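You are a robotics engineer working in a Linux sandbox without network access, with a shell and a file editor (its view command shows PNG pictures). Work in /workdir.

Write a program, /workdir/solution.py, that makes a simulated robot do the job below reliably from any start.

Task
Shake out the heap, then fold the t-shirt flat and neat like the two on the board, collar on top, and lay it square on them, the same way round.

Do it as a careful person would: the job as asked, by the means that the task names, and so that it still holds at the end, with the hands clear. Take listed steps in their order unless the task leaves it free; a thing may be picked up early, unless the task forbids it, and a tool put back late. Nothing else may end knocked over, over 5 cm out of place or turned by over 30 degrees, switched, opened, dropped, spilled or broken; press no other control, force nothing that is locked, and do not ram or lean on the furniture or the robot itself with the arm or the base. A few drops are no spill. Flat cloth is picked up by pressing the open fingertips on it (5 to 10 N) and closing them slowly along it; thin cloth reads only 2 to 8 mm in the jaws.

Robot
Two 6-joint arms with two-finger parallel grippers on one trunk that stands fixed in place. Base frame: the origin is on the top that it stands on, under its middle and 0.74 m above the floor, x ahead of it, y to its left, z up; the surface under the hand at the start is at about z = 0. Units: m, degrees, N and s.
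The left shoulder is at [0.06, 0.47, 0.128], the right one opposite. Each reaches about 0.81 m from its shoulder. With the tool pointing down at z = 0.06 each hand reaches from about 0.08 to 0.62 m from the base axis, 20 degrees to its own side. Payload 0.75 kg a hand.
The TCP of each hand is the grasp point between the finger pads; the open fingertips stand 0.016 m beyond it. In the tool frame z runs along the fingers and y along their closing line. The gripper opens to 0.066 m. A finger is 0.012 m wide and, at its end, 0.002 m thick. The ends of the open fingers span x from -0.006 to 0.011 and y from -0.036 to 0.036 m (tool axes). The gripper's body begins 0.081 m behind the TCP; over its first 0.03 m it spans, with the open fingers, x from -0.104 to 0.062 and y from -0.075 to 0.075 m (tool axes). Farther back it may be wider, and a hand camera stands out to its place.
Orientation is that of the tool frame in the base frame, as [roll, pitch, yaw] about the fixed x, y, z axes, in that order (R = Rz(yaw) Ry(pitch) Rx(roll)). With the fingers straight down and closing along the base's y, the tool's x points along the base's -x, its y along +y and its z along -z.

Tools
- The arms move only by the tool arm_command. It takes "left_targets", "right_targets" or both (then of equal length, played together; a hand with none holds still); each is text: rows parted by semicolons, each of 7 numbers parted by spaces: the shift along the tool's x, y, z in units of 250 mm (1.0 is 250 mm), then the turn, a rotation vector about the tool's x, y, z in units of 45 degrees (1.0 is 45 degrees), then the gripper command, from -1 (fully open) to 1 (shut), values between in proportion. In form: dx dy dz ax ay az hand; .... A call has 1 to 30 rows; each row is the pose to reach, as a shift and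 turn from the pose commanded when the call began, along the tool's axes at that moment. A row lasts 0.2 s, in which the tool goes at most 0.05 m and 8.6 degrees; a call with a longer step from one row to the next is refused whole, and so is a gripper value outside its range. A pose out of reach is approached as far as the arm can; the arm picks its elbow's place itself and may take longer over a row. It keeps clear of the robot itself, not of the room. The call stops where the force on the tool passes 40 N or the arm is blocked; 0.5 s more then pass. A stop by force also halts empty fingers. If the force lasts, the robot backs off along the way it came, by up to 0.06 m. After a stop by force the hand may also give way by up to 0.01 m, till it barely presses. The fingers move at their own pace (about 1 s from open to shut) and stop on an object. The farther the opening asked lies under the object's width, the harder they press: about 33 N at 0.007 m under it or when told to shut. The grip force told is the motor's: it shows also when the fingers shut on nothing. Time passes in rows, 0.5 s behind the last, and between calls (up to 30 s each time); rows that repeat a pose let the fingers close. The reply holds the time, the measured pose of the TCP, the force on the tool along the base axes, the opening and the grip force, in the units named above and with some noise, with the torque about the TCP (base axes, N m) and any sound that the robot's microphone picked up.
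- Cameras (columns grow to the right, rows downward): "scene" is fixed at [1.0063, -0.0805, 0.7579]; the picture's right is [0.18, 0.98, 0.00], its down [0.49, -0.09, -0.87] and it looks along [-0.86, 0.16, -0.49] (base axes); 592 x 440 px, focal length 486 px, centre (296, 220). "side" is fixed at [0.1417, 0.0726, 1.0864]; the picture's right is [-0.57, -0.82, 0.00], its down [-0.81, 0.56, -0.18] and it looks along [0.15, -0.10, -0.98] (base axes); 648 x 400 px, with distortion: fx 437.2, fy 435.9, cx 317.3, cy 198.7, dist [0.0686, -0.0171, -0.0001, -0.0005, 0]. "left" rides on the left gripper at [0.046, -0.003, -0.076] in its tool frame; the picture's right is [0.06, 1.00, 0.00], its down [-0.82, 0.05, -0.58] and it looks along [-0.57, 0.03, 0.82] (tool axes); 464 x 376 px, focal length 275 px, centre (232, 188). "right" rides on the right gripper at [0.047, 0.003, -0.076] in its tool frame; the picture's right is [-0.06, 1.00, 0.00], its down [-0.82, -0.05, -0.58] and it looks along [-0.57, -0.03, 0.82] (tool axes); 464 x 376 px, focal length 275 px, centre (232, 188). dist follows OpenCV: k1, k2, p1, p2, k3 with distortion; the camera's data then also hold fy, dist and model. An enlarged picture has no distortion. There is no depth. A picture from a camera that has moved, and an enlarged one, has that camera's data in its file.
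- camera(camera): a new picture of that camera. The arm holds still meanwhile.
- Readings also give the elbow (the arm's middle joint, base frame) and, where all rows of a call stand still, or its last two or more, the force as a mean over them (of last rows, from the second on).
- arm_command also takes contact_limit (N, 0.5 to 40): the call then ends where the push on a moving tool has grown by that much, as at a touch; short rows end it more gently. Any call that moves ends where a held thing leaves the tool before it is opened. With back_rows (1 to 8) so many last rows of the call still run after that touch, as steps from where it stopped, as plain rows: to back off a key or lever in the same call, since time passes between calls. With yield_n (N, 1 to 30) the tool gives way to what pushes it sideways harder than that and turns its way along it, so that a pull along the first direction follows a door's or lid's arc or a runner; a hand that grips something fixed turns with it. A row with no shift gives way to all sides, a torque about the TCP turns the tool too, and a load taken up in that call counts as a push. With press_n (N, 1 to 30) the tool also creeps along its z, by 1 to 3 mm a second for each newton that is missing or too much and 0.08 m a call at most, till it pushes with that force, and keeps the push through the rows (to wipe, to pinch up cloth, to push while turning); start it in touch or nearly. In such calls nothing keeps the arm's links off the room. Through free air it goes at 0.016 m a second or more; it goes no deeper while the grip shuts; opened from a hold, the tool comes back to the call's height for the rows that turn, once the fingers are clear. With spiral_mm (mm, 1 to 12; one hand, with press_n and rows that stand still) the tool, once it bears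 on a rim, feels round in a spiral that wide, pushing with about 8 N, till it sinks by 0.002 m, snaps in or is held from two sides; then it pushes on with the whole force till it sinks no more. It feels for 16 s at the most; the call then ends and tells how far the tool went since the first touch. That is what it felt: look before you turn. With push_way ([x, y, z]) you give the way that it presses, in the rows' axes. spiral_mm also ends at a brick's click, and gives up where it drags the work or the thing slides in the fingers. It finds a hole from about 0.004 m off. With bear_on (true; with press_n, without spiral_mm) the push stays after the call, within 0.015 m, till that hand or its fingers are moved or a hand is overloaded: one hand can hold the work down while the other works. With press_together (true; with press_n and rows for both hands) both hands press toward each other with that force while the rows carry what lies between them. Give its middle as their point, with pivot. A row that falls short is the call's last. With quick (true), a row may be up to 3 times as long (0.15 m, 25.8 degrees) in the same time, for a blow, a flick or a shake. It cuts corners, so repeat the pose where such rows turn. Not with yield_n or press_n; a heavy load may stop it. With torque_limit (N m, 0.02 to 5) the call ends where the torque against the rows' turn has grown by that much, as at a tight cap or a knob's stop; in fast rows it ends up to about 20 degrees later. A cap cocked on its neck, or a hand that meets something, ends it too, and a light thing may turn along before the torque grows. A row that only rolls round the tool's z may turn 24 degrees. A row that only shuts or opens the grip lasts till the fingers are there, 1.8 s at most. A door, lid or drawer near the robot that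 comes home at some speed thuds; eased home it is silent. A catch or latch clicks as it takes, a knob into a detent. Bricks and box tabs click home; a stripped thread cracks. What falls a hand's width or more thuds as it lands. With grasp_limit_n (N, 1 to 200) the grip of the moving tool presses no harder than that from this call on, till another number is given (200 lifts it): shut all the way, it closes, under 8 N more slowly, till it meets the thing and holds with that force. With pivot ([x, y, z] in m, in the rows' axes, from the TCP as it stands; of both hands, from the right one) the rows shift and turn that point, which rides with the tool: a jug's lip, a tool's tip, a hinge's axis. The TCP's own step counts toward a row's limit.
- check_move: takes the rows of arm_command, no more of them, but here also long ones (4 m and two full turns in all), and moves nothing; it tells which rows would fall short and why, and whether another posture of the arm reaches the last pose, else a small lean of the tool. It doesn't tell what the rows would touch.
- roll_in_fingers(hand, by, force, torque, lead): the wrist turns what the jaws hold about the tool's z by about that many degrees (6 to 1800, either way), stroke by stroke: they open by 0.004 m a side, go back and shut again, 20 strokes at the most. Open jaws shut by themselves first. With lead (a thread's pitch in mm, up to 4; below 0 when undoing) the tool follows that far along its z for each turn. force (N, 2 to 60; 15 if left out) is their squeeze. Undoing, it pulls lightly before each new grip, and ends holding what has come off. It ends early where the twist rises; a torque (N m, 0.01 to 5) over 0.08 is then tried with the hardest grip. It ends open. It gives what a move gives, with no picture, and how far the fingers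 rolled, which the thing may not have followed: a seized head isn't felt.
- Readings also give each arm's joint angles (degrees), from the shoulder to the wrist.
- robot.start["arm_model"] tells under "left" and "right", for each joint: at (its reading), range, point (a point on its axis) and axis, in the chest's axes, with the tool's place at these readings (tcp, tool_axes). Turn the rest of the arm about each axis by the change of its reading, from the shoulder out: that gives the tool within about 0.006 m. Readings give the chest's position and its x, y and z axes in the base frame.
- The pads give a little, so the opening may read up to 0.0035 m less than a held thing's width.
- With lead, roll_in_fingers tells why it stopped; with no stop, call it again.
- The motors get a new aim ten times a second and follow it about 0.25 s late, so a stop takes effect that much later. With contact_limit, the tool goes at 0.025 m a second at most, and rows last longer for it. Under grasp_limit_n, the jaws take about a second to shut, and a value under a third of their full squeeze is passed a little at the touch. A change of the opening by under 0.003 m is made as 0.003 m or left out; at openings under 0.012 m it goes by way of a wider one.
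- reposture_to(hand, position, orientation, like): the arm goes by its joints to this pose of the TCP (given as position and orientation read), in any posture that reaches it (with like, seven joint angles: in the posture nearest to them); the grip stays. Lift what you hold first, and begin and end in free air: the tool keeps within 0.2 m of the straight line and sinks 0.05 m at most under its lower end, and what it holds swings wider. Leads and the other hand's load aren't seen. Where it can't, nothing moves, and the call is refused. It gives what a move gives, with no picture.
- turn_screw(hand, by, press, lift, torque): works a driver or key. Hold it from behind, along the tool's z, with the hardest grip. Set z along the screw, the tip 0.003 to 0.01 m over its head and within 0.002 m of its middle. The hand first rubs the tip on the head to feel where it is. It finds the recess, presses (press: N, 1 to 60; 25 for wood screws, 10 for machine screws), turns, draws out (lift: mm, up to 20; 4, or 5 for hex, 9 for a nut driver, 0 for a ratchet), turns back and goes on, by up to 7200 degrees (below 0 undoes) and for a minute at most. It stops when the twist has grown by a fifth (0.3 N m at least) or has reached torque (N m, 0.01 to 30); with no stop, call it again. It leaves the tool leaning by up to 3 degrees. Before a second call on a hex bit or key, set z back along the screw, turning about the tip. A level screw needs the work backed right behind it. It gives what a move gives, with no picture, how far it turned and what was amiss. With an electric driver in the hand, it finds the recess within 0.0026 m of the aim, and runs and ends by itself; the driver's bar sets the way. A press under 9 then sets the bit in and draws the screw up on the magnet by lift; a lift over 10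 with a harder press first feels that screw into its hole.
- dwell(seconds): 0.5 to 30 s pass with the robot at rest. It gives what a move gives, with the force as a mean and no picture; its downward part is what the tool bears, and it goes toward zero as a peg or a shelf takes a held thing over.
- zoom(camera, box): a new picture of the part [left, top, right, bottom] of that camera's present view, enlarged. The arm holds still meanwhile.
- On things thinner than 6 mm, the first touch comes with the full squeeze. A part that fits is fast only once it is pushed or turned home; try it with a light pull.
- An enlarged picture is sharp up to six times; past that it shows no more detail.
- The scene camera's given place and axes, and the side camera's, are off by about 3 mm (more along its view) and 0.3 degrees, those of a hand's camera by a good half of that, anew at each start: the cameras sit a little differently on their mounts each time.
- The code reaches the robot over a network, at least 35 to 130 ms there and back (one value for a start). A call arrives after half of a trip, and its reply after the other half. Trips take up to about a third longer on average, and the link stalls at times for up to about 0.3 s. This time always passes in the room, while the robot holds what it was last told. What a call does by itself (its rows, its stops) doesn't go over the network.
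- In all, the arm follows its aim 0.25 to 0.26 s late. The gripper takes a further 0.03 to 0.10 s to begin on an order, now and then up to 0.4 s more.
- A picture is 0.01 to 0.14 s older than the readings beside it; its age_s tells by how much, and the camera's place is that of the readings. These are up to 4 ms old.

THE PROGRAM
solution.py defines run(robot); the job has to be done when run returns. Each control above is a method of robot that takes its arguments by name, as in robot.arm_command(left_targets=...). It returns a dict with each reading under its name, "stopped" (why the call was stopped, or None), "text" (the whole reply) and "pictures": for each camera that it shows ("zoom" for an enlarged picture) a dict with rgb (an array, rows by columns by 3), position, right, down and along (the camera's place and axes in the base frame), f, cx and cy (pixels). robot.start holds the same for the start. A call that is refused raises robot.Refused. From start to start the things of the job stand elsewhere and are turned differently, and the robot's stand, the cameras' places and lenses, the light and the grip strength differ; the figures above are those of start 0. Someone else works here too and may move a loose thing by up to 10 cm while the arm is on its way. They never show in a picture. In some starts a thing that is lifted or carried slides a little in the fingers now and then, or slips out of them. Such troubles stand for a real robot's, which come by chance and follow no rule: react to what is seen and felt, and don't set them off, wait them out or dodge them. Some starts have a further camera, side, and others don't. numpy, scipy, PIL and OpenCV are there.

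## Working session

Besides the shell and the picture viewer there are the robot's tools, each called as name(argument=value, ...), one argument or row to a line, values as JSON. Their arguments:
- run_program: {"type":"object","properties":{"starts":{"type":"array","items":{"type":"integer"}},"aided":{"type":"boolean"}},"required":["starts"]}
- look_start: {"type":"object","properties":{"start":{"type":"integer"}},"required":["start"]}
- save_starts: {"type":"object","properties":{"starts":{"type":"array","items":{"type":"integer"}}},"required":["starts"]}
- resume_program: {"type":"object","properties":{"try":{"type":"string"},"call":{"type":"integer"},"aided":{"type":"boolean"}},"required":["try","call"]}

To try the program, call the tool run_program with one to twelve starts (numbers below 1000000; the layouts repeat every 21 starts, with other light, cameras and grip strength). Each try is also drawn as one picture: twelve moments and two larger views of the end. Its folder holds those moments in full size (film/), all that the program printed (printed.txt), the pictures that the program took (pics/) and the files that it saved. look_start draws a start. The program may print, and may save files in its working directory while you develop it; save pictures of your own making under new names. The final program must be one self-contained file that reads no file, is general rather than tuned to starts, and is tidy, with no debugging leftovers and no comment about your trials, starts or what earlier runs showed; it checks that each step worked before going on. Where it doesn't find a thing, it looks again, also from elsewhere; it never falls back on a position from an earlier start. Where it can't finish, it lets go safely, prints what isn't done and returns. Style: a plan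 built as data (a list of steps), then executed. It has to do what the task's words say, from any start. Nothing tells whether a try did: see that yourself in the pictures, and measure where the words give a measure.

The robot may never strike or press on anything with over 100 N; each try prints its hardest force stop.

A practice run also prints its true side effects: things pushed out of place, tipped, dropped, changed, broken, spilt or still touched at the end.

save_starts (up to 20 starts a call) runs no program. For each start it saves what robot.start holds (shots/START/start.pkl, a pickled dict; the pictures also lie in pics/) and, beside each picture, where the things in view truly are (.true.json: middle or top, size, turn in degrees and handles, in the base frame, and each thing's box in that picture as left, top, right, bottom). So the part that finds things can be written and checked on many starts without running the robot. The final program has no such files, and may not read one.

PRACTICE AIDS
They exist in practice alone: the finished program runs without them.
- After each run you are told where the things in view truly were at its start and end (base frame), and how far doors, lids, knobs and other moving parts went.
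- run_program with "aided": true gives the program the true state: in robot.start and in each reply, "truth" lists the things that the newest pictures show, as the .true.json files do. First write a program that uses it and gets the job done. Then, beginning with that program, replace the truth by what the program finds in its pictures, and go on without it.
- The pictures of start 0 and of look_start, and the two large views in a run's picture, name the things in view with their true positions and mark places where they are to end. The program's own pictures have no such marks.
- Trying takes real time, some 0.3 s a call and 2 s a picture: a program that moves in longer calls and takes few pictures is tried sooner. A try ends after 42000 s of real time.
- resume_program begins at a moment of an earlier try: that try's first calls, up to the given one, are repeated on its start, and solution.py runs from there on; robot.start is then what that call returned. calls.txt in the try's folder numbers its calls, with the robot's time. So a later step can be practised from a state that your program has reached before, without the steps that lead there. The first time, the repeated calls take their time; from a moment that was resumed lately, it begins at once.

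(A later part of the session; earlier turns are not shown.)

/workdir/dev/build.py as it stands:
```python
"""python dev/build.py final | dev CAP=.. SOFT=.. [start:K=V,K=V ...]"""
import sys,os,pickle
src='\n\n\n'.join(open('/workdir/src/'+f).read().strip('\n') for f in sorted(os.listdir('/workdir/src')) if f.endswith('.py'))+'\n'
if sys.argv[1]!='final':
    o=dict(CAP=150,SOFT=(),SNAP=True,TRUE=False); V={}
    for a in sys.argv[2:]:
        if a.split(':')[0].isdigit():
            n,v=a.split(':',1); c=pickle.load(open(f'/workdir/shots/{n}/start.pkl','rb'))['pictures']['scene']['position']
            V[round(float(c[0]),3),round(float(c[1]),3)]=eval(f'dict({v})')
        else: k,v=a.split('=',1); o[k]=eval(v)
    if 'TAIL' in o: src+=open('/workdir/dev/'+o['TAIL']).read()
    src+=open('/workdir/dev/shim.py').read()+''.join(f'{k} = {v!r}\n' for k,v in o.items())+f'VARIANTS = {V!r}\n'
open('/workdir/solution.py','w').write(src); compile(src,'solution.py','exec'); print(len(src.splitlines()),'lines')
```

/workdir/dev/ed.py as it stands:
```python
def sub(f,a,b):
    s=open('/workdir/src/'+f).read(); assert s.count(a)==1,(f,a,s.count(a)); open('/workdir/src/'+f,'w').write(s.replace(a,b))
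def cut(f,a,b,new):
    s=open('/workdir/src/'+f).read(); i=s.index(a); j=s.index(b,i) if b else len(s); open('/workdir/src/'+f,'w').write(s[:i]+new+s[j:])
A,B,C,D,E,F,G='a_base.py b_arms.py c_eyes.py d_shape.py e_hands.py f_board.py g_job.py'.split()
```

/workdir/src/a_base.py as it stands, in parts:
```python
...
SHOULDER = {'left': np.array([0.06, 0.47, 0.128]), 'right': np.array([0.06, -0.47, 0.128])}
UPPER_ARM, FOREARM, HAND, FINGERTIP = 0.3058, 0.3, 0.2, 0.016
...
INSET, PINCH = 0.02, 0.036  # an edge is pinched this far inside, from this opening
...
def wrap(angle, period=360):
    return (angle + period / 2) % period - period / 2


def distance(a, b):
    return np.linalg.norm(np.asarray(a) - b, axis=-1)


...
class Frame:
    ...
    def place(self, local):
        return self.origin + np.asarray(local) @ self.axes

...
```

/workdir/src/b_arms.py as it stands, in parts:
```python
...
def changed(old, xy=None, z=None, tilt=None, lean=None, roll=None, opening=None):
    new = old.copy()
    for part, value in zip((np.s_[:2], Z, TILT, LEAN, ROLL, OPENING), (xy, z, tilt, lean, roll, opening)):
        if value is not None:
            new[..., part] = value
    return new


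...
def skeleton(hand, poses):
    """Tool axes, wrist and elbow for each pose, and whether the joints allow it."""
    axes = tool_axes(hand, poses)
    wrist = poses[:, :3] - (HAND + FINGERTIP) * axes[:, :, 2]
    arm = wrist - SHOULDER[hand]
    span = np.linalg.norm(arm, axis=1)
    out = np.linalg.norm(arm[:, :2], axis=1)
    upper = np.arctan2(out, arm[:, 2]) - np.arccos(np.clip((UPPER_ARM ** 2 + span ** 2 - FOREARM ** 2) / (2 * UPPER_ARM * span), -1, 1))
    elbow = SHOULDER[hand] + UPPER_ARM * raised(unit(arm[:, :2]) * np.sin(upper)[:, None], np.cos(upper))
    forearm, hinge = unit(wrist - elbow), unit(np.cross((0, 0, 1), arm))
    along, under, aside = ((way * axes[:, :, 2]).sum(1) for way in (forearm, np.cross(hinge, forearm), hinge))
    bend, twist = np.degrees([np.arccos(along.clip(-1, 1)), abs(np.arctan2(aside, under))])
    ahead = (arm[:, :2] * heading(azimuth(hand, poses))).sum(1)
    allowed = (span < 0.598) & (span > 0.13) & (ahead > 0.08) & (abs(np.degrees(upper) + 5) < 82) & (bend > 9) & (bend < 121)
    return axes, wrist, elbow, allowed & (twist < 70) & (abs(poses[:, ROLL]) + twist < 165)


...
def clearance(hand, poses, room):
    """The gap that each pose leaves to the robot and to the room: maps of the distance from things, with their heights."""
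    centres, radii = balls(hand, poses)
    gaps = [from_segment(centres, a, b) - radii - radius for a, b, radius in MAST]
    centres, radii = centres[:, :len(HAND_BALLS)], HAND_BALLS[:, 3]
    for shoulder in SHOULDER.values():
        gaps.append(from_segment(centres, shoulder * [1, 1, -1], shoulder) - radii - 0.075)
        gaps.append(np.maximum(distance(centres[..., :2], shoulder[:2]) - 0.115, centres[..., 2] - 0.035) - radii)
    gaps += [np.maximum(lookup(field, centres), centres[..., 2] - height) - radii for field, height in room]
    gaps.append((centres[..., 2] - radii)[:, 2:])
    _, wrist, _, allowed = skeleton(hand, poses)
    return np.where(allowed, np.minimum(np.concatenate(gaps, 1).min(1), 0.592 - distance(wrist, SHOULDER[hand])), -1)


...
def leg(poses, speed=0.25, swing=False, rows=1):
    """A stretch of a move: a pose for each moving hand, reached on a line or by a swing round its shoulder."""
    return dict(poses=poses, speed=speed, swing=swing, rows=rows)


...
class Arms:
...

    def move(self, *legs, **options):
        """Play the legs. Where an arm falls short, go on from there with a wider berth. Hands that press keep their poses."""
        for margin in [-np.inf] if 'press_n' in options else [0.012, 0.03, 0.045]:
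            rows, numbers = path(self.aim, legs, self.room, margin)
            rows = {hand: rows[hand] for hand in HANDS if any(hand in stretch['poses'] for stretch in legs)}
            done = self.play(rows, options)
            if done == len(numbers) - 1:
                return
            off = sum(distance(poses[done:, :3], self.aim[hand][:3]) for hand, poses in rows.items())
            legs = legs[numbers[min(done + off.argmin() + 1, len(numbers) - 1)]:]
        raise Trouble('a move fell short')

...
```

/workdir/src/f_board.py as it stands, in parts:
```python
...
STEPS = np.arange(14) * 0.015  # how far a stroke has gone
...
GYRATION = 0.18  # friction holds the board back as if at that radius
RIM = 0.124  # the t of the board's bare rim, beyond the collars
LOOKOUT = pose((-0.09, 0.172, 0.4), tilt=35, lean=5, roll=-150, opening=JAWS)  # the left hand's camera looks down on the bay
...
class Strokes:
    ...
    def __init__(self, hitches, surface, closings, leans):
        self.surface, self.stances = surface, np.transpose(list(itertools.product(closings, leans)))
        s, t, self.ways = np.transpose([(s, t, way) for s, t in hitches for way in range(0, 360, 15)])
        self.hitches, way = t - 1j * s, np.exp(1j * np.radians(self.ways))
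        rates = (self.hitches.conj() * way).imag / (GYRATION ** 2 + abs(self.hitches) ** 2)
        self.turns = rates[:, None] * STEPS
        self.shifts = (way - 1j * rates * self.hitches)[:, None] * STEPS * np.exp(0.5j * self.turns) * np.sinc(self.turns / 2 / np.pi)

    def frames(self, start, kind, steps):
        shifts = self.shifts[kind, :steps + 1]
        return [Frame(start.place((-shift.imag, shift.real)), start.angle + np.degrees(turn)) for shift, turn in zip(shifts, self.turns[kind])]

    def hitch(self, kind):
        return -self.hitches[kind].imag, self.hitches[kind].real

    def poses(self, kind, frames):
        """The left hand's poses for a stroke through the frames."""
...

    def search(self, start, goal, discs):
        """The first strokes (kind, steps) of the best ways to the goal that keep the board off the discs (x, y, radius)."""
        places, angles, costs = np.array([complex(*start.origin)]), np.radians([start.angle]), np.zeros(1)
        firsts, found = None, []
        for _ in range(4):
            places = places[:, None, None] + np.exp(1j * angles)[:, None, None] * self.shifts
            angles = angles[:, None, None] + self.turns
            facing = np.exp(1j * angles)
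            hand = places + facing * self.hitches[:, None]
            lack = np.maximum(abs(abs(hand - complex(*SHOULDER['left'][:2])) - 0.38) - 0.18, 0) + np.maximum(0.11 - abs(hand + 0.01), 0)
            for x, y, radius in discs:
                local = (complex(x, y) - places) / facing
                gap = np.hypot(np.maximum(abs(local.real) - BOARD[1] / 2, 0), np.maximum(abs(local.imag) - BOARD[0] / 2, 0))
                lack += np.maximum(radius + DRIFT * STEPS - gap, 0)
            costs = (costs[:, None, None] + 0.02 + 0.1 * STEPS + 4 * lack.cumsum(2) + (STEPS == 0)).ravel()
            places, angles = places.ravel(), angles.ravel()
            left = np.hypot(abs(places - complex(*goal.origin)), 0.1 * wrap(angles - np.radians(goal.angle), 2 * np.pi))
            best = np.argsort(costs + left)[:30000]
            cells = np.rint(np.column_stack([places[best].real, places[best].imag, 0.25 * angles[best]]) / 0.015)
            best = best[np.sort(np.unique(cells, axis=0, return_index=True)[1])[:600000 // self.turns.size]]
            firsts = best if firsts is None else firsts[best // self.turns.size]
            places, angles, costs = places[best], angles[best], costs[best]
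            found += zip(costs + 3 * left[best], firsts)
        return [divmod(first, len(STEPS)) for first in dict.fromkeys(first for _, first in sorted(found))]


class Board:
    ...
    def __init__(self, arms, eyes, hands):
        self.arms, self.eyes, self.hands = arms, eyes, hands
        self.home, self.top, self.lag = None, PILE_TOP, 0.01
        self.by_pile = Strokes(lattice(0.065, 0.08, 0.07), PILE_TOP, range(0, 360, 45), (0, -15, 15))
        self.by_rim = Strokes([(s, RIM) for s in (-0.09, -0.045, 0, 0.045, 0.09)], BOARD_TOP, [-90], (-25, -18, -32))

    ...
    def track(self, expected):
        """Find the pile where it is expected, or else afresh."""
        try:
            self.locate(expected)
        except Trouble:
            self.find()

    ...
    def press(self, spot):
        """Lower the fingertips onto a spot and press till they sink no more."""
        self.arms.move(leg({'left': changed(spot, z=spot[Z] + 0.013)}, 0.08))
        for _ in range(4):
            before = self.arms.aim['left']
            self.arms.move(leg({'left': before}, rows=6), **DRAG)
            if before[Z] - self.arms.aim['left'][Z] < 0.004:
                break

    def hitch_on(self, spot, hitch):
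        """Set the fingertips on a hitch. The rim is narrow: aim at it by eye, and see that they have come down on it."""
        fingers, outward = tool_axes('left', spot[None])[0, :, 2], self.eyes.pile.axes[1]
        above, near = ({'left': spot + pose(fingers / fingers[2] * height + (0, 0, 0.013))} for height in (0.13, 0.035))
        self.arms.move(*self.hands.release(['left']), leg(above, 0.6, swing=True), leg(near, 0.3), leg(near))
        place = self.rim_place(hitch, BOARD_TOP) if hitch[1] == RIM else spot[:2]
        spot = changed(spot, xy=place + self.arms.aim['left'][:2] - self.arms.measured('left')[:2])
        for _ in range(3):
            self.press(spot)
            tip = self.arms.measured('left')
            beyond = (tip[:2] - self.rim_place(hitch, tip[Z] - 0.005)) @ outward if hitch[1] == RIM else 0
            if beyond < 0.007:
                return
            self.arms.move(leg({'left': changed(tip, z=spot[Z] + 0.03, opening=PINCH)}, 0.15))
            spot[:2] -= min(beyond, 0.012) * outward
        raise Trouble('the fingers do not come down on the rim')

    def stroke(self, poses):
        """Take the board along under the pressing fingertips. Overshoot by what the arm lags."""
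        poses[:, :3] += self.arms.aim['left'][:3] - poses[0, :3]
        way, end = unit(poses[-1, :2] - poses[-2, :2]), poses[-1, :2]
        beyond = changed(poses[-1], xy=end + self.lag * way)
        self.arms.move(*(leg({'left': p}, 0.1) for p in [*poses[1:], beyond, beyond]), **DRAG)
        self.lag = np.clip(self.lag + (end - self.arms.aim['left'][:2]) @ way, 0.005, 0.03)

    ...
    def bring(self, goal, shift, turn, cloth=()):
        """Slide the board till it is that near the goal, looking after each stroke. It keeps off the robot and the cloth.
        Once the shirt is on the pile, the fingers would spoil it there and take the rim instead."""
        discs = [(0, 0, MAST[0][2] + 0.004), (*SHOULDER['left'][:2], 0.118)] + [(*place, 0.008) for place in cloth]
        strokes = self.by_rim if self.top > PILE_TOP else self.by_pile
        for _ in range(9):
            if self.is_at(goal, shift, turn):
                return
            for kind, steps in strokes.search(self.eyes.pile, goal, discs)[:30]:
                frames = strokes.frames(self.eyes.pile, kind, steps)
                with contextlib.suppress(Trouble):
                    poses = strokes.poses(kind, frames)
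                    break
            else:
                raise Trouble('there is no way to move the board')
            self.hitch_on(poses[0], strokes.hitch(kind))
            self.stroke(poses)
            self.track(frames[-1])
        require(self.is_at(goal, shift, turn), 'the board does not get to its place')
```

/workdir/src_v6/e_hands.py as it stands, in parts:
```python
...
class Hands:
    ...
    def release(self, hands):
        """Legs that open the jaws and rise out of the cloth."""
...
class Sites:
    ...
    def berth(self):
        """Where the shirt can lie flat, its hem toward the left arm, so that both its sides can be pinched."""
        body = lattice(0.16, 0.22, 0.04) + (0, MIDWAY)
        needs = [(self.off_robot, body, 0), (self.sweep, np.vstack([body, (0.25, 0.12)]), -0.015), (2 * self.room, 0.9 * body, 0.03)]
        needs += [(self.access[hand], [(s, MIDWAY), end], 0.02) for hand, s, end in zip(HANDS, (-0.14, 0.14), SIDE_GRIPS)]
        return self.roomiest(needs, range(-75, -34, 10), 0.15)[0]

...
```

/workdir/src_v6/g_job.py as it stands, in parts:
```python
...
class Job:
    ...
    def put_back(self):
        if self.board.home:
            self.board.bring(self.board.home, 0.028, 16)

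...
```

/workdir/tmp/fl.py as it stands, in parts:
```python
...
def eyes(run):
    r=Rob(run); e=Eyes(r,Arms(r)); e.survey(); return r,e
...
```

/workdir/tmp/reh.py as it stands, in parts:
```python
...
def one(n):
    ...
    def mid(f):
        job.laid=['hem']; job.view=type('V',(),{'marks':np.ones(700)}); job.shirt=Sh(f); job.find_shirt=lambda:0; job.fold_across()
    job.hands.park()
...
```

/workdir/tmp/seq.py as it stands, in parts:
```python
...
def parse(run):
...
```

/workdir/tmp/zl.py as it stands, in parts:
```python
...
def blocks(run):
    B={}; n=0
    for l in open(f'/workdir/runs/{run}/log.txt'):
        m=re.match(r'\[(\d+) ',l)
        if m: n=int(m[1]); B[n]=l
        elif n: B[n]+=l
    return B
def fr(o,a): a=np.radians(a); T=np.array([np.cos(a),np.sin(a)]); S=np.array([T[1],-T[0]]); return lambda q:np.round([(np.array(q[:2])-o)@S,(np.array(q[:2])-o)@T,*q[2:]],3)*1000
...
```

```bash
cd /workdir; cat > /tmp/e1.py <<'E'
from ed import *
sub(B,"allowed = (span < 0.598) & (span > 0.13) & (ahead","allowed = (span < 0.598) & (ahead")
sub(B,"""    return np.where(allowed, np.minimum(np.concatenate(gaps, 1).min(1), 0.592 - distance(wrist, SHOULDER[hand])), -1)""",
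"""    span = distance(wrist, SHOULDER[hand])[:, None]
    return np.where(allowed, np.concatenate([*gaps, 0.592 - span, span - 0.222], 1).min(1), -1)""")
sub(B,'''    def move(self, *legs, **options):
        """Play the legs. Where an arm falls short, go on from there with a wider berth. Hands that press keep their poses."""
        for margin in [-np.inf] if 'press_n' in options else [0.012, 0.03, 0.045]:''','''    def move(self, *legs, strictly=False, **options):
        """Play the legs. Unless their poses are strictly meant, go on with a wider berth where an arm falls short."""
        for margin in [-np.inf] if strictly or 'press_n' in options else [0.012, 0.03, 0.045]:''')
sub(F,"RIM = 0.124 ","RIM = 0.129 ")
sub(F,"""        self.hitches, way = t - 1j * s, np.exp(1j * np.radians(self.ways))
""","""        self.hitches, way = t - 1j * s, np.exp(1j * np.radians(self.ways))
        self.wrists, self.failures = self.hitches - (HAND + FINGERTIP) * np.sin(np.radians(np.median(leans))), np.zeros(len(s))
""")
sub(F,"""            hand = places + facing * self.hitches[:, None]
            lack = np.maximum(abs(abs(hand - complex(*SHOULDER['left'][:2])) - 0.38) - 0.18, 0) + np.maximum(0.11 - abs(hand + 0.01), 0)
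""","""            hand, wrist = (places + facing * part[:, None] for part in (self.hitches, self.wrists))
            lack = np.maximum(abs(abs(wrist - complex(*SHOULDER['left'][:2])) - 0.39) - 0.17, 0) + np.maximum(0.11 - abs(hand + 0.01), 0)
""")
sub(F,"costs = (costs[:, None, None] + 0.02 + 0.1 * STEPS","costs = (costs[:, None, None] + 0.02 + 0.03 * self.failures[:, None] + 0.1 * STEPS")
sub(F,"[-90], (-25, -18, -32))","[-90], (-23, -17, -12))")
sub(F,"self.arms.move(leg({'left': changed(spot, z=spot[Z] + 0.013)}, 0.08))","self.arms.move(leg({'left': changed(spot, z=spot[Z] + 0.013)}, 0.08), strictly=True)")
sub(F,"""        self.arms.move(*self.hands.release(['left']), leg(above, 0.6, swing=True), leg(near, 0.3), leg(near))
""","""        self.arms.move(*self.hands.release(['left']), leg(above, 0.6, swing=True))
        self.arms.move(leg(above, 0.3), leg(near, 0.3), leg(near), strictly=True)
""")
sub(F,"if beyond < 0.007:","if beyond < 0.009:")
sub(F,"opening=PINCH)}, 0.15))\n","opening=PINCH)}, 0.15), strictly=True)\n")
sub(F,"""            self.hitch_on(poses[0], strokes.hitch(kind))
            self.stroke(poses)
            self.track(frames[-1])
""","""            hitch, used = strokes.hitch(kind), strokes.hitches == strokes.hitches[kind]
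            strokes.failures += used
            self.hitch_on(poses[0], hitch)
            self.stroke(poses)
            self.track(frames[-1])
            strokes.failures -= used * (distance(self.eyes.pile.place(hitch), frames[0].place(hitch)) > STEPS[steps] / 3)
""")
sub(G,"self.board.bring(self.board.home, 0.028, 16)","self.board.bring(self.board.home, 0.022, 15)")
E
PYTHONPATH=dev python /tmp/e1.py; python dev/build.py dev CAP=20 >/dev/null; MODE=board python tmp/reh.py 2>&1 | tail -30 | cut -c1-220
```

```text
0 fetch -1000l:[hitch_on, move][-0.4   0.16  0.19][0 0 5] x3 | back -21l:[stroke, move][0.11 0.24 0.02][ -4  23 100] x3 | [-0.002  0.006] -5
1 fetch 1 x4 | back -21l:[stroke, move][0.13 0.22 0.02][ -9  21 114] x7 | [-0.008 -0.003] 1
2 fetch 8 x5 | back -21l:[stroke, move][0.1  0.23 0.02][-3 23 98] x6 | [-0.002  0.001] -10
3 fetch 21 x3 | back -27l:[hitch_on, move][-0.11  0.06  0.1 ][16 16 44] x4 | [ 0.007 -0.015] -5
4 fetch 21 x3 | back -21l:[stroke, move][0.09 0.24 0.02][-3 23 98] x5 | [0.001 0.001] -5
5 fetch -4l:[hitch_on, move][-0.16  0.05  0.19][  0   0 -11] x5 | back -21l:[stroke, move][0.12 0.22 0.02][ -6  22 107] x5 | [-0.005 -0.001] -2
6 fetch 21 x3 | back -21l:[stroke, move][0.12 0.19 0.02][ -4  23 100] x5 | [ 0.015 -0.008] -2
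7 fetch 21 x3 | back -21l:[stroke, move][0.08 0.14 0.02][-2 23 95] x3 | [-0.005 -0.008] -3
8 fetch 9 x4 | back -21l:[stroke, move][0.1  0.19 0.02][-2 23 96] x5 | [-0.009 -0.001] 2
9 fetch 21 x6 | back -21l:[stroke, move][0.12 0.24 0.02][ -6  22 105] x5 | [-0.019 -0.005] -8
10 fetch 5 x3 | back -21l:[stroke, move][0.07 0.19 0.02][-2 23 96] x3 | [ 0.003 -0.001] -1
11 fetch -1000l:[hitch_on, move][-0.4   0.19  0.19][0 0 8] x3 | back -21l:[stroke, move][0.09 0.23 0.02][-3 23 97] x3 | [-0.011  0.011] 2
12 fetch 20 x3 | back -21l:[stroke, move][0.1  0.23 0.02][ -4  23 101] x3 | [-0.008  0.001] 0
13 fetch -1000l:[hitch_on, move][-0.34  0.11  0.19][  0   0 -15] x4 | back -21l:[stroke, move][0.08 0.23 0.02][-1 23 92] x6 | [-0.004  0.007] -6
14 fetch 13 x5 | back -21l:[stroke, move][0.09 0.23 0.02][-3 23 97] x7 | [-0.007 -0.003] 1
15 fetch -1000l:[hitch_on, move][-0.3   0.08  0.19][ 0  0 -3] x4 | back -21l:[stroke, move][0.11 0.23 0.02][ -6  22 105] x6 | [0.004 0.007] 2
16 fetch -6l:[hitch_on, move][-0.29  0.08  0.19][0 0 3] x5 | back -21l:[stroke, move][0.12 0.22 0.02][ -6  22 107] x8 | [ 0.    -0.001] -4
17 fetch 21 x5 | back -21l:[stroke, move][0.09 0.2  0.02][-2 23 94] x6 | [ 0.003 -0.004] -0
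18 fetch 21 x4 | back -21l:[stroke, move][0.08 0.23 0.02][-3 23 97] x6 | [ 0.006 -0.017] -2
19 fetch 21 x3 | back -21l:[stroke, move][0.12 0.23 0.02][ -8  22 110] x4 | [0.    0.004] -3
20 fetch 8 x3 | back -21l:[stroke, move][0.09 0.23 0.02][-3 23 99] x3 | [-0.    -0.005] 1
```

```bash
cd /workdir/tmp; cat z3.py; python z3.py 019/65 019/67 019/69 019/70 019/71 019/74 019/77 019/78 019/80 019/81 | cut -c1-230
```

```text
from zl import *
from scipy.spatial.transform import Rotation as Ro
f=lambda q:','.join(str(int(x)) for x in q)
for a in sys.argv[1:]:
    run=a.replace('/','_start'); TR,got,ev,W,T=parse(run); B=blocks(run); F=None
    for n,b in B.items():
        m=re.search(r'PIECE (\[.*?\]) (\S+) length=(\S+)',b)
        if m: ang=float(m[2]); F=fr(np.array(eval(m[1])),ang); L=m[3]
        if 'pinch' in W[n] and 'press_n' in b and F:
            t0=TR[max(k for k in TR if k<n)]; op=re.findall(r'op=(\S+) gf=(\S+)',b); Fz=[eval(x)[2] for x in re.findall(r'F=(\[.*?\])',b)]
            o=[Ro.from_euler('xyz',eval(x),degrees=True).as_matrix() for x in re.findall(r' o=(\[.*?\]) F',b)]
            tw=[round((np.degrees(np.arctan2(r[1,1],r[0,1]))-ang+180)%180-90) for r in o]; ln=[round(np.degrees(np.arccos(-r[2,2]))) for r in o]
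            k=next((k for k in B if k>n and k<n+4 and ' zoom ' in B[k][:60]),None)
            if k:
                l,r=got[k]['l'],got[k]['r']; Gf=fr(l[:2],np.degrees(np.arctan2(*(r-l)[1::-1]))); t=TR[k]; h=[Gf(np.array(q)-(0,0,l[2])) for q in t['own_corners']]
                print(a,n,'BAD ' if h[1][1]<30 else 'good','L',L,'op',*[f'{float(x)*1000:.1f}/{float(g):.0f}' for x,g in op],'>',*[f'{float(x)*1000:.1f}' for x in re.findall(r'op=(\S+)',B[k-1])],'Fz',Fz,'tw',tw,'ln',ln,'l',f(F(got[n]['l'])),'r',f(F(got[n]['r'])),'hemR',f(F(t0['own_corners'][1])),'>',f(h[1]))
            F=None
019/65 296 good L 0.251 op 5.9/6 4.3/33 > 1.9 3.8 Fz [8.4, 8.4] tw [15, 0] ln [1, 19] l 95,26,1 r 92,148,2 hemR 120,240,5 > 34,184,-87
019/67 145 BAD  L 0.244 op 2.2/21 2.7/22 > 2.2 2.4 Fz [7.6, 9.3] tw [30, 30] ln [10, 0] l 96,26,7 r 89,152,3 hemR 132,227,2 > -54,-51,-280
019/69 118 good L 0.246 op 7.0/4 5.0/19 > 2.2 4.7 Fz [8.9, 8.3] tw [30, 0] ln [18, 1] l 96,28,2 r 88,153,8 hemR 201,127,1 > -3,118,-131
019/70 120 BAD  L 0.235 op 6.6/5 3.5/10 > 2.3 3.5 Fz [9.3, 8.8] tw [30, 0] ln [9, 9] l 97,25,3 r 88,152,6 hemR 145,244,9 > -22,-38,-268
019/70 308 good L 0.249 op 4.3/7 6.6/5 > 3.1 3.5 Fz [8.6, 7.7] tw [29, 30] ln [19, 9] l 94,30,2 r 87,151,6 hemR 114,219,2 > 20,157,-91
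019/71 125 BAD  L 0.259 op 2.5/10 6.5/4 > 2.3 2.9 Fz [9.8, 8.7] tw [30, 0] ln [9, 9] l 96,27,4 r 88,151,4 hemR 132,248,12 > -99,-48,-263
019/71 404 good L 0.266 op 5.9/4 5.0/22 > 2.9 4.9 Fz [9.1, 8.3] tw [29, 0] ln [18, 0] l 96,30,4 r 91,154,5 hemR 143,241,8 > 46,160,-96
019/74 108 BAD  L 0.255 op 2.7/22 7.0/4 > 2.4 3.0 Fz [8.7, 10.5] tw [44, -15] ln [1, 28] l 93,24,4 r 85,150,9 hemR 146,256,2 > 9,-90,-263
019/74 341 BAD  L 0.259 op 6.0/2 3.7/9 > 2.1 3.4 Fz [9.4, 8.7] tw [45, -16] ln [1, 19] l 94,26,5 r 86,150,8 hemR 125,265,2 > -55,-75,-267
019/74 515 good L 0.248 op 3.9/22 4.3/22 > 3.5 3.9 Fz [7.8, 9.6] tw [-1, -16] ln [19, 19] l 95,28,5 r 87,150,8 hemR 122,244,2 > 24,161,-134
019/77 108 BAD  L 0.253 op 3.1/8 3.1/22 > 2.8 3.1 Fz [9.1, 9.9] tw [15, 0] ln [1, 18] l 93,28,7 r 90,151,3 hemR 110,247,3 > -43,-104,-262
019/78 122 BAD  L 0.257 op 5.1/3 3.1/24 > 2.0 3.1 Fz [8.3, 9.1] tw [15, 0] ln [1, 18] l 100,19,7 r 88,151,2 hemR 140,231,2 > -86,-32,-276
019/78 343 good L 0.248 op 5.9/4 8.2/6 > 2.0 5.1 Fz [8.7, 8.2] tw [15, 0] ln [1, 18] l 99,21,7 r 92,150,2 hemR 139,233,10 > 13,179,-66
019/80 144 good L 0.266 op 5.0/29 5.0/29 > 4.3 4.7 Fz [7.8, 8.2] tw [30, 0] ln [9, 9] l 95,25,5 r 88,150,3 hemR 113,237,2 > 34,183,-93
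019/81 117 good L 0.246 op 3.3/31 3.6/31 > 2.6 2.6 Fz [8.6, 7.8] tw [14, 31] ln [19, 9] l 94,29,6 r 88,149,3 hemR 132,255,4 > 37,120,-136
019/81 291 good L 0.244 op 3.6/13 5.0/4 > 3.3 2.6 Fz [8.8, 8.9] tw [15, 30] ln [19, 9] l 94,29,7 r 89,151,3 hemR 173,209,11 > -11,128,-97
```

```bash
cd /workdir/tmp; sed -e "s|print(a,n,'BAD ' if h\[1\]\[1\]<30 else 'good'.*|t1=TR[n]; print(a,n,'BAD ' if h[1][1]<30 else 'good',op[1],*[f(F(q1)-F(q0)) for q0,q1 in zip(t0['own_corners']+[t0['neck']],t1['own_corners']+[t1['neck']])],sep='  ')|" z3.py > z4.py; python z4.py 019/65 019/67 019/69 019/70 019/71 019/74 019/77 019/78 019/80 019/81 | cut -c1-130; cat ../dev/shim.py | cut -c1-220
```

```text
019/65  296  good  ('0.0043', '33.3')  -2,-6,11  2,-1,-1  -13,-2,-1  1,-10,15  8,-3,0
019/67  145  BAD   ('0.0027', '21.7')  0,-2,3  -4,-8,0  -7,-5,0  2,-2,0  2,-1,1
019/69  118  good  ('0.005', '18.9')  1,1,7  -14,10,0  -13,9,0  11,0,3  5,4,-2
019/70  120  BAD   ('0.0035', '9.8')  -1,-2,8  2,-5,-1  -4,-5,0  6,-5,1  5,-4,3
019/70  308  good  ('0.0066', '4.7')  -1,-2,-2  -8,-5,0  -2,-2,0  -4,-4,4  -2,2,-1
019/71  125  BAD   ('0.0065', '3.6')  -11,-9,5  -8,0,0  -1,1,0  4,-15,7  1,2,-2
019/71  404  good  ('0.005', '21.9')  -3,-1,5  -2,-4,1  -14,0,-1  9,-8,7  6,-2,1
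019/74  108  BAD   ('0.007', '3.6')  -7,-5,1  -3,-9,0  0,0,1  -2,-11,9  4,-7,1
019/74  341  BAD   ('0.0037', '9.3')  -2,-2,5  5,-9,0  -3,-1,7  -8,-4,9  8,-5,-2
019/74  515  good  ('0.0043', '22.2')  -9,-13,6  0,-5,0  1,1,0  -9,-20,20  11,-8,0
019/77  108  BAD   ('0.0031', '21.8')  -7,-7,10  0,-6,1  -1,1,0  9,-13,1  3,-1,0
019/78  122  BAD   ('0.0031', '24.0')  -7,-2,9  0,-2,0  -2,0,0  -9,-7,13  4,-1,-4
019/78  343  good  ('0.0082', '6.2')  -2,0,3  -13,-7,-1  -16,0,-1  2,0,1  6,-3,1
019/80  144  good  ('0.005', '29.2')  -10,-2,5  -2,-2,0  0,-3,2  0,-5,11  7,0,-1
019/81  117  good  ('0.0036', '30.9')  -13,-9,3  -1,-13,0  1,1,0  -9,-13,18  1,1,2
019/81  291  good  ('0.005', '3.6')  -13,-7,8  -22,-6,-1  -10,6,2  -9,-11,16  0,-2,0


# ---- development shim
import json, sys, time, traceback
_run, _LOG, _T0 = run, open('log.txt', 'w'), time.time()
def say(*a): print(*a, file=_LOG, flush=True)
def r3(v, n=3): return np.round(np.asarray(v, float), n).tolist()
class TimeUp(BaseException): pass
class Logged:
    def __init__(s, robot):
        s.r, s.start, s.Refused, s.n, s.cpu, s.t, s.last = robot, robot.start, robot.Refused, 0, time.process_time(), 0, robot.start
    def __getattr__(s, name):
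        def call(**k):
            if time.time() - _T0 > CAP * 60 and not FINISHING[0]: raise TimeUp()
            cpu = time.process_time() - s.cpu; s.n += 1
            try: r = getattr(s.r, name)(**k)
            except s.Refused as e: s.n -= 1; say('REFUSED', name, e); raise
            finally: s.cpu = time.process_time()
            s.t = r.get('time_s', s.t); s.last = r
            where = '/'.join(f.name for f in traceback.extract_stack()[:-1] if f.name not in ('run', 'call', 'send', 'move', '<module>', 'w', '<listcomp>', 'co2', 'p2'))
            where = where.split('/')[-3:]
            o = f"[{s.n} t={s.t:.1f} w={time.time()-_T0:.0f} cpu={cpu:.2f}] {name} {'/'.join(where)} " + ' '.join(f'{a}={v.count(";")+1 if a.endswith("targets") else v}' for a, v in k.items())
            for cam, p in (r.get('pictures') or {}).items() if name in ('camera', 'zoom') else ():
                cam = cam if name == 'camera' else 'z' + k['camera']
                cv2.imwrite(f'my{s.n:03d}_{cam}.png', p['rgb'][..., ::-1]); json.dump({a: np.asarray(v).tolist() for a, v in p.items() if a != 'rgb'}, open(f'my{s.n:03d}_{cam}.json', 'w'))
            if r.get('stopped'): o += f" STOP={r['stopped']}"
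            for h in HANDS:
                if h + '_targets' in k:
                    o += f"\n     {h[0]} p={r[h+'_position']} o={r[h+'_orientation']} F={r[h+'_contact_force']} op={r[h+'_opening']} gf={r[h+'_grip_force']} q={[round(q) for q in r[h+'_joint angles']]}"
            if name == 'arm_command':
                extra = [l for l in r['text'].splitlines() if not l.startswith(('left_', 'right_', 'time_s', 'chest')) and l.strip()]
                if extra: o += '\n     TEXT ' + ' | '.join(extra)[:400]
            say(o)
            for t in r.get('truth') or []:
                if t['name'].endswith('t-shirt') and 'own_corners' in t and (name not in ('camera', 'zoom') or k['camera'] != 'side'):
                    say('     TRUTH', json.dumps({a: t.get(a) for a in ('own_corners', 'neck', 'top_z', 'lies_open')}))
            return r
        return call
FINISHING = [False]
def run(robot):
    G = globals()
    c = robot.start['pictures']['scene']['position'] if 'scene' in robot.start.get('pictures', {}) else (0, 0)
    V = VARIANTS.get((round(float(c[0]), 3), round(float(c[1]), 3)), {}); G.update(V); say('variant', V); print('variant', V)
    R = Logged(robot)
    for t in robot.start.get('truth') or []: say('START', t)
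    def snap():
        if SNAP: R.camera(camera='scene')
    def after(cls, name, fn):
        old = getattr(cls, name)
        def w(self, *a, **k):
            o = old(self, *a, **k); fn(self, o, *a); return o
        setattr(cls, name, w)
    def sent(self, o, rows, options):
        for h, p in rows.items(): say(f'     {h[0]} aim={r3(p[-1,:3])} {r3(p[-1,3:6],0)} got={r3(self.measured(h)[:3])} {r3(self.measured(h)[3:6],0)}')
    after(Arms, 'send', sent)
    after(Hands, 'hoist', lambda *a: snap())
    def closeup(cam, points):
        P = robot.start['pictures'].get(cam)
        if P is None or not SNAP: return
        u, v = project(P, np.asarray(points, float)); h, w = P['rgb'].shape[:2]
        box = [int(max(u.min(), 0)), int(max(v.min(), 0)), int(min(u.max(), w - 1)), int(min(v.max(), h - 1))]
        if box[2] - box[0] > 20 and box[3] - box[1] > 20:
            with contextlib.suppress(R.Refused): R.zoom(camera=cam, box=box)
    def carried(self, o, *a):
        if sys._getframe(2).f_code.co_name in ('lay', 'trail', 'put_down'): return
        P = [self.arms.aim[h][:3] for h in HANDS]
        closeup('scene', [p * (1, 1, k) + (x, y, 0.05 * k) for p in P for k in (0, 1) for x in (-.16, .16) for y in (-.12, .12)])
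    after(Hands, 'carry', carried)
    def portrait(s, near=True):
        p = s.eyes.pile
        for cam in ('side', 'scene'): closeup(cam, [raised(c, z) for c in corners(p, BOARD + 0.08) for z in (0, 0.09)])
        if SNAP and near:
            with contextlib.suppress(Trouble): s.glimpse(p, 0.1, 0.1, 0.27)
            for t in R.last.get('truth') or []: say('  NOW', t)
    after(Job, 'put_back', lambda s, o: s.board.top > PILE_TOP and portrait(s.board))
    before0 = Board.pat
    def pat2(s, *a):
        s.hands.park(); portrait(s, near=False); return before0(s, *a)
    Board.pat = pat2
    after(Job, 'measure_piece', lambda s, o: closeup('side', [raised(s.piece.place((a, b)), 0) for a in (-.3, .3) for b in (-.04, .29)]))
    after(Shirt, '__init__', lambda s, o, *a: say(f'  SHIRT n={R.n} o={r3(s.origin)} a={s.angle:.1f} up={s.face_up} shown={s.shown:.2f} lack={s.lacking:.2f} cov={s.covered:.2f} stray={s.stray:.2f} open={s.is_open()}'))
    after(Job, 'survey', lambda s, o: say('  SITES', *[f'{r3(f.origin)} {f.angle}' for f in (s.runway, s.berth, s.pocket)]))
    co = G['cheapest_of']
    def co2(plans, *m):
        why = []
        def p2(plan, *c):
            tag = plan.__name__ + ':' + ','.join('-' if a is None else ('H' if a.is_hem else 'q' if a.is_square else 'o') if isinstance(a, Tip) else str(a) for a in c)
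            try: o = plan(*c); why.append((round(float(o[0]), 1), tag)); return o
            except Trouble as e: why.append((999, tag + ' ' + str(e)[-12:])); raise
        try: return co([(p2, *p) for p in plans], *m)
        finally: say('  CHOICE', sys._getframe(1).f_code.co_name, sorted(why)[:4], [w[1] for w in why if w[0] == 999 and ('side' in w[1] or 'H,H' in w[1])][:4])
    G['cheapest_of'] = co2
    def before(cls, name, fn):
        old = getattr(cls, name)
        def w(self, *a, **k):
            fn(self, *a); return old(self, *a, **k)
        setattr(cls, name, w)
    before(Job, 'lay', lambda s, kind, landing, *a: say(f"  LAY n={R.n} t={R.t:.0f} {kind} {a[:3]}"))
    bm = Job.by_middle
    def bm2(s):
        try: return bm(s)
        except Trouble as e: say('  MIDDLE', e); raise
    Job.by_middle = bm2
    def piled(s, o, p):
        if TRUE and 'truth' in R.last and not any('board' in t['name'] for t in R.last['truth']): sys._getframe(2).f_locals['self'].glimpse(p, 0.1, 0.2, 0.27)
        T = sorted((t for t in R.last.get('truth') or [] if 'own_corners' not in t and 'tub' not in t['name']), key=lambda t: -t['centre'][2])
        say(f'  PILE n={R.n} {r3(p.origin)} {p.angle:.1f}', *[f"| {t['name'][:1]} {r3((p.origin - t['centre'][:2]) * 1000, 0)} {wrap(p.angle - t['yaw'] - 90):.0f}" for t in T])
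    after(Eyes, 'note_pile', piled)
    after(Strokes, 'poses', lambda s, o, k, fr: say(f'  STROKE ({-s.hitches[k].imag:.2f},{s.hitches[k].real:.2f}) {s.ways[k]:.0f}x{len(fr)-1} -> {r3(fr[-1].origin)} {fr[-1].angle:.1f}'))
    after(Board, 'rim_place', lambda s, o, h, z: say(f'  RIM n={R.n} shift={r3(s.eyes.pile.axes @ (o - s.eyes.pile.place(h)))} tip={r3(s.eyes.pile.axes @ (s.arms.measured("left")[:2] - o))} z={s.arms.measured("left")[Z]:
    bo = G['borders']
    def bo2(v, f, axis, lines):
        o = bo(v, f, axis, lines); say(f'  BORDERS n={R.n} axis={axis} {r3(np.asarray(o)[:, ::max(len(lines) // 3, 1)])}'); return o
    G['borders'] = bo2
    after(Job, 'measure_piece', lambda s, o: say(f'  PIECE {r3(s.piece.origin)} {s.piece.angle:.1f} length={s.length:.3f}'))
    def judged(s, o):
        say(f'  JUDGE n={R.n} shown={o[0] / PRINT_AREA:.2f} off={r3(o[1])} turn={o[2]:.1f} jut={o[3]:.3f}'); portrait(s)
    after(Board, 'judge', judged)
    req = G['require']
    def soft(c, m):
        if not c and sys._getframe(1).f_code.co_name in SOFT: say('  SOFT', m); print('soft:', m)
        else: req(c, m)
    G['require'] = soft
    def staged(name, fn):
        def w(job):
            say(f'== {name} t={R.t:.0f} n={R.n}')
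            try: fn(job)
            except Trouble as e:
                say('  TROUBLE', e, '/'.join(f'{f.name}:{f.lineno}' for f in traceback.extract_tb(e.__traceback__)[1:])); print(f't={R.t:.0f} n={R.n}', end=' '); snap(); raise
        return w
    new = {fn: staged(name, getattr(Job, fn.__name__)) for name, fn, _ in PLAN}
    PLAN[:] = [(name, new[fn], new[back]) for name, fn, back in PLAN]
    try: _run(R)
    except TimeUp: print('TIME UP'); say('TIME UP')
    except Exception: say(traceback.format_exc()); print(traceback.format_exc()[-600:])
    FINISHING[0] = True
    for cam in robot.start['pictures']:
        if cam in ('side', 'scene'): R.camera(camera=cam)
    print(f't={R.t:.0f} calls={R.n} wall={(time.time()-_T0)/60:.0f} min')
```

```bash
cd /workdir; cat > /tmp/e2.py <<'E'
from ed import *
sub(F,"self.arms.move(leg(above, 0.3), leg(near, 0.3), leg(near), strictly=True)","self.arms.move(leg(near, 0.3), leg(near), strictly=True)")
sub(F,'''    def search(self, start, goal, discs):
        """The first strokes (kind, steps) of the best ways to the goal that keep the board off the discs (x, y, radius)."""''','''    def search(self, start, goal, shift, turn, discs):
        """The first strokes (kind, steps) of the best ways to get that near the goal and keep the board off the discs (x, y, radius)."""''')
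sub(F,"""            left = np.hypot(abs(places - complex(*goal.origin)), 0.1 * wrap(angles - np.radians(goal.angle), 2 * np.pi))
""","""            left = np.hypot(abs(places - complex(*goal.origin)), shift / turn * wrap(np.degrees(angles) - goal.angle))
            left = np.maximum(left - shift / 3, 0)
""")
sub(F,"strokes.search(self.eyes.pile, goal, discs)","strokes.search(self.eyes.pile, goal, shift, turn, discs)")
sub(G,"self.board.bring(self.board.home, 0.022, 15)","self.board.bring(self.board.home, 0.022, 20)")
E
PYTHONPATH=dev python /tmp/e2.py; python dev/build.py dev CAP=20 >/dev/null; MODE=board python tmp/reh.py 2>&1 | tail -30 | sed 's/:\[stroke, move\][^x]*x/ x/' | cut -c1-160; grep -n "board" tmp/reh.py | cut -c1-200
```

```text
0 fetch 5 x3 | back -21l x3 | [0.013 0.008] -7
1 fetch 7 x3 | back -21l x4 | [-0.002  0.004] -18
2 fetch 8 x4 | back -21l x4 | [0.005 0.002] -13
3 fetch 21 x3 | back -21l x4 | [ 0.007 -0.006] -10
4 fetch 21 x3 | back -21l x4 | [ 0.006 -0.008] -5
5 fetch 2 x5 | back -21l x6 | [ 0.    -0.002] -7
6 fetch 21 x3 | back -21l x4 | [ 0.005 -0.   ] -8
7 fetch 21 x3 | back -21l x3 | [-0.003  0.007] -4
8 fetch 9 x4 | back -21l x4 | [0.011 0.018] -8
9 fetch 21 x4 | back -21l x6 | [ 0.002 -0.006] -8
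10 fetch 5 x3 | back -21l x3 | [ 0.006 -0.004] 2
11 fetch 21 x3 | back -21l x3 | [0.001 0.006] 1
12 fetch 21 x3 | back -21l x3 | [0.004 0.008] -1
13 fetch 17 x5 | back -21l x5 | [-0.006  0.01 ] -12
14 fetch 13 x5 | back -21l x5 | [0.008 0.003] -9
15 fetch 18 x4 | back -21l x6 | [0.007 0.001] -3
16 fetch 3 x5 | back -21l x5 | [-0.01  -0.005] -10
17 fetch 21 x5 | back -21l x4 | [0.01  0.005] -10
18 fetch 21 x4 | back -21l x4 | [ 0.001 -0.02 ] -12
19 fetch 21 x3 | back -21l x3 | [-0.011  0.003] -8
20 fetch 8 x3 | back -21l x2 | [-0.004 -0.001] -11
6:MODE=os.environ.get('MODE','cloth board'); NOISE=float(os.environ.get('NOISE',1))
26:    rg=np.random.RandomState(n); x,y,a=PILES[n%21]; B=job.board; strokes=[0]
33:        def side_grips(s,side,inboard): return s.place((G['SIDE_GRIPS']+[(0,0),(-inboard,.3*inboard)])*(side,1))
60:    if 'board' in MODE: stage('fetch',job.fetch)
63:    if 'board' in MODE: B.top=.075; stage('back',job.put_back); out.append(f'{(job.eyes.pile.origin-B.home.origin).round(3)} {job.eyes.pile.angle-B.home.angle:.0f}')
```

```bash
cd /workdir/tmp; cat zl.py | head -30; cat > x5.py <<'E'
from zl import *
f=lambda q:','.join(str(int(x)) for x in q)
for a in sys.argv[1:]:
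    run=a.replace('/','_start'); TR,got,ev,W,T=parse(run); B=blocks(run); last=None; bord=None; rec=None
    for n,b in B.items():
        m=re.search(r'LAY n=\d+ t=\d+ (\w+)',b)
        if m: last=m[1]
        m=re.findall(r'BORDERS n=\d+ axis=1 (.*)',b)
        if m and 'PIECE' not in b and 'SOFT' not in b: bord=m[-1]
        if 'press_n' in b and 'fold_across' in W[n]+' '.join(W.get(k,'') for k in (n+1,)) and 'l' in got[n] and 'r' in got[n]:
            l,r=got[n]['l'],got[n]['r']; Gf=fr((l[:2]+r[:2])/2,np.degrees(np.arctan2(*(r-l)[1::-1]))+90); t=TR[max(k for k in TR if k<n)]
            rec=f"{last:5} B={bord.replace(' ','')} pre: hem {[int(Gf(q)[1]) for q in t['own_corners'][:2]]} neck {int(Gf(t['neck'])[1])}"
        m=re.search(r'PIECE (\[.*?\]) (\S+) length=(\S+)',b)
        if m and rec:
            F=fr(np.array(eval(m[1])),float(m[2])); t=TR[max(k for k in TR if k<=n)]
            print(a[4:],n,rec,'| L',m[3],'hem',[int(F(q)[1]) for q in t['own_corners'][:2]],'neck',int(F(t['neck'])[1])); rec=None
E
python x5.py 019/65 019/67 019/69 019/70 019/71 019/74 019/77 019/78 019/80 019/81 | cut -c1-200
```

```text
from seq import *
def blocks(run):
    B={}; n=0
    for l in open(f'/workdir/runs/{run}/log.txt'):
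        m=re.match(r'\[(\d+) ',l)
        if m: n=int(m[1]); B[n]=l
        elif n: B[n]+=l
    return B
def fr(o,a): a=np.radians(a); T=np.array([np.cos(a),np.sin(a)]); S=np.array([T[1],-T[0]]); return lambda q:np.round([(np.array(q[:2])-o)@S,(np.array(q[:2])-o)@T,*q[2:]],3)*1000
if __name__=='__main__':
  for a in sys.argv[1:]:
    run=a.replace('/','_start'); TR,got,ev,W,T=parse(run); B=blocks(run); F=None
    for n,b in B.items():
        m=re.search(r'PIECE (\[.*?\]) (\S+) length=(\S+)',b)
        if m: F=fr(np.array(eval(m[1])),float(m[2])); L=m[3]
        if ('lay_on_pile/pinch' in W[n] or 'fold_sides/pinch' in W[n]) and 'press_n' in b and F:
            t0=TR[max(k for k in TR if k<n)]; op=re.findall(r'op=(\S+) gf=(\S+)',b); print(a,n,'L',L,'op',op,'l',F(got[n]['l']),'r',F(got[n]['r']),'hems',*[F(q) for q in t0['own_corners'][:2]]); F=None
            k=next((k for k in B if k>n and k<n+4 and ' zoom ' in B[k][:60]),None)
            if k:
                l,r=got[k]['l'],got[k]['r']; G=fr(l[:2],np.degrees(np.arctan2(*(r-l)[1::-1]))); t=TR[k]
                print('      hang op',re.findall(r'op=(\S+)',B[k-1]),'r',G(r-(0,0,l[2])),'hems',*[G(np.array(q)-(0,0,l[2])) for q in t['own_corners']],'neck',G(np.array(t['neck'])-(0,0,l[2])))
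65 236 hem   B=[[-0.209,-0.209],[0.211,0.198]] pre: hem [-188, -173] neck 208 | L 0.251 hem [215, 240] neck 232
67 102 left  B=[[-0.225,-0.211],[0.211,0.219]] pre: hem [-210, -221] neck 217 | L 0.245 hem [204, 228] neck 240
69 82 left  B=[[-0.221,-0.209],[0.223,0.208]] pre: hem [-184, -193] neck 224 | L 0.245 hem [218, 127] neck 246
70 70 left  B=[[-0.199,-0.19],[0.227,0.218]] pre: hem [-170, -147] neck 234 | L 0.236 hem [147, 244] neck 228
70 272 left  B=[[-0.216,-0.184],[0.22,0.215]] pre: hem [-219, -148] neck 233 | L 0.250 hem [200, 218] neck 247
71 66 hem   B=[[-0.23,-0.229],[0.205,0.181]] pre: hem [-171, -215] neck 192 | L 0.258 hem [200, 247] neck 200
71 353 hem   B=[[-0.236,-0.224],[0.206,0.181]] pre: hem [-192, -193] neck 190 | L 0.266 hem [214, 240] neck 216
74 66 hem   B=[[-0.219,-0.215],[0.21,0.204]] pre: hem [-190, -185] neck 202 | L 0.255 hem [224, 257] neck 215
74 299 hem   B=[[-0.221,-0.224],[0.206,0.193]] pre: hem [-192, -189] neck 197 | L 0.260 hem [210, 265] neck 210
74 473 hem   B=[[-0.22,-0.231],[0.195,0.162]] pre: hem [-203, -210] neck 191 | L 0.247 hem [216, 245] neck 207
77 65 hem   B=[[-0.227,-0.253],[0.168,0.219]] pre: hem [-184, -249] neck 199 | L 0.258 hem [199, 249] neck 225
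78 65 hem   B=[[-0.221,-0.228],[0.19,0.209]] pre: hem [-189, -212] neck 207 | L 0.256 hem [216, 231] neck 204
78 283 left  B=[[-0.212,-0.217],[0.226,0.216]] pre: hem [-210, -226] neck 222 | L 0.248 hem [198, 233] neck 241
80 101 left  B=[[-0.266,-0.266],[0.192,0.194]] pre: hem [-245, -254] neck 188 | L 0.266 hem [216, 237] neck 197
81 73 hem   B=[[-0.19,-0.214],[0.198,0.198]] pre: hem [-141, -183] neck 199 | L 0.246 hem [171, 255] neck 224
81 241 left  B=[[-0.216,-0.215],[0.228,0.212]] pre: hem [-224, -201] neck 232 | L 0.243 hem [195, 207] neck 241
```

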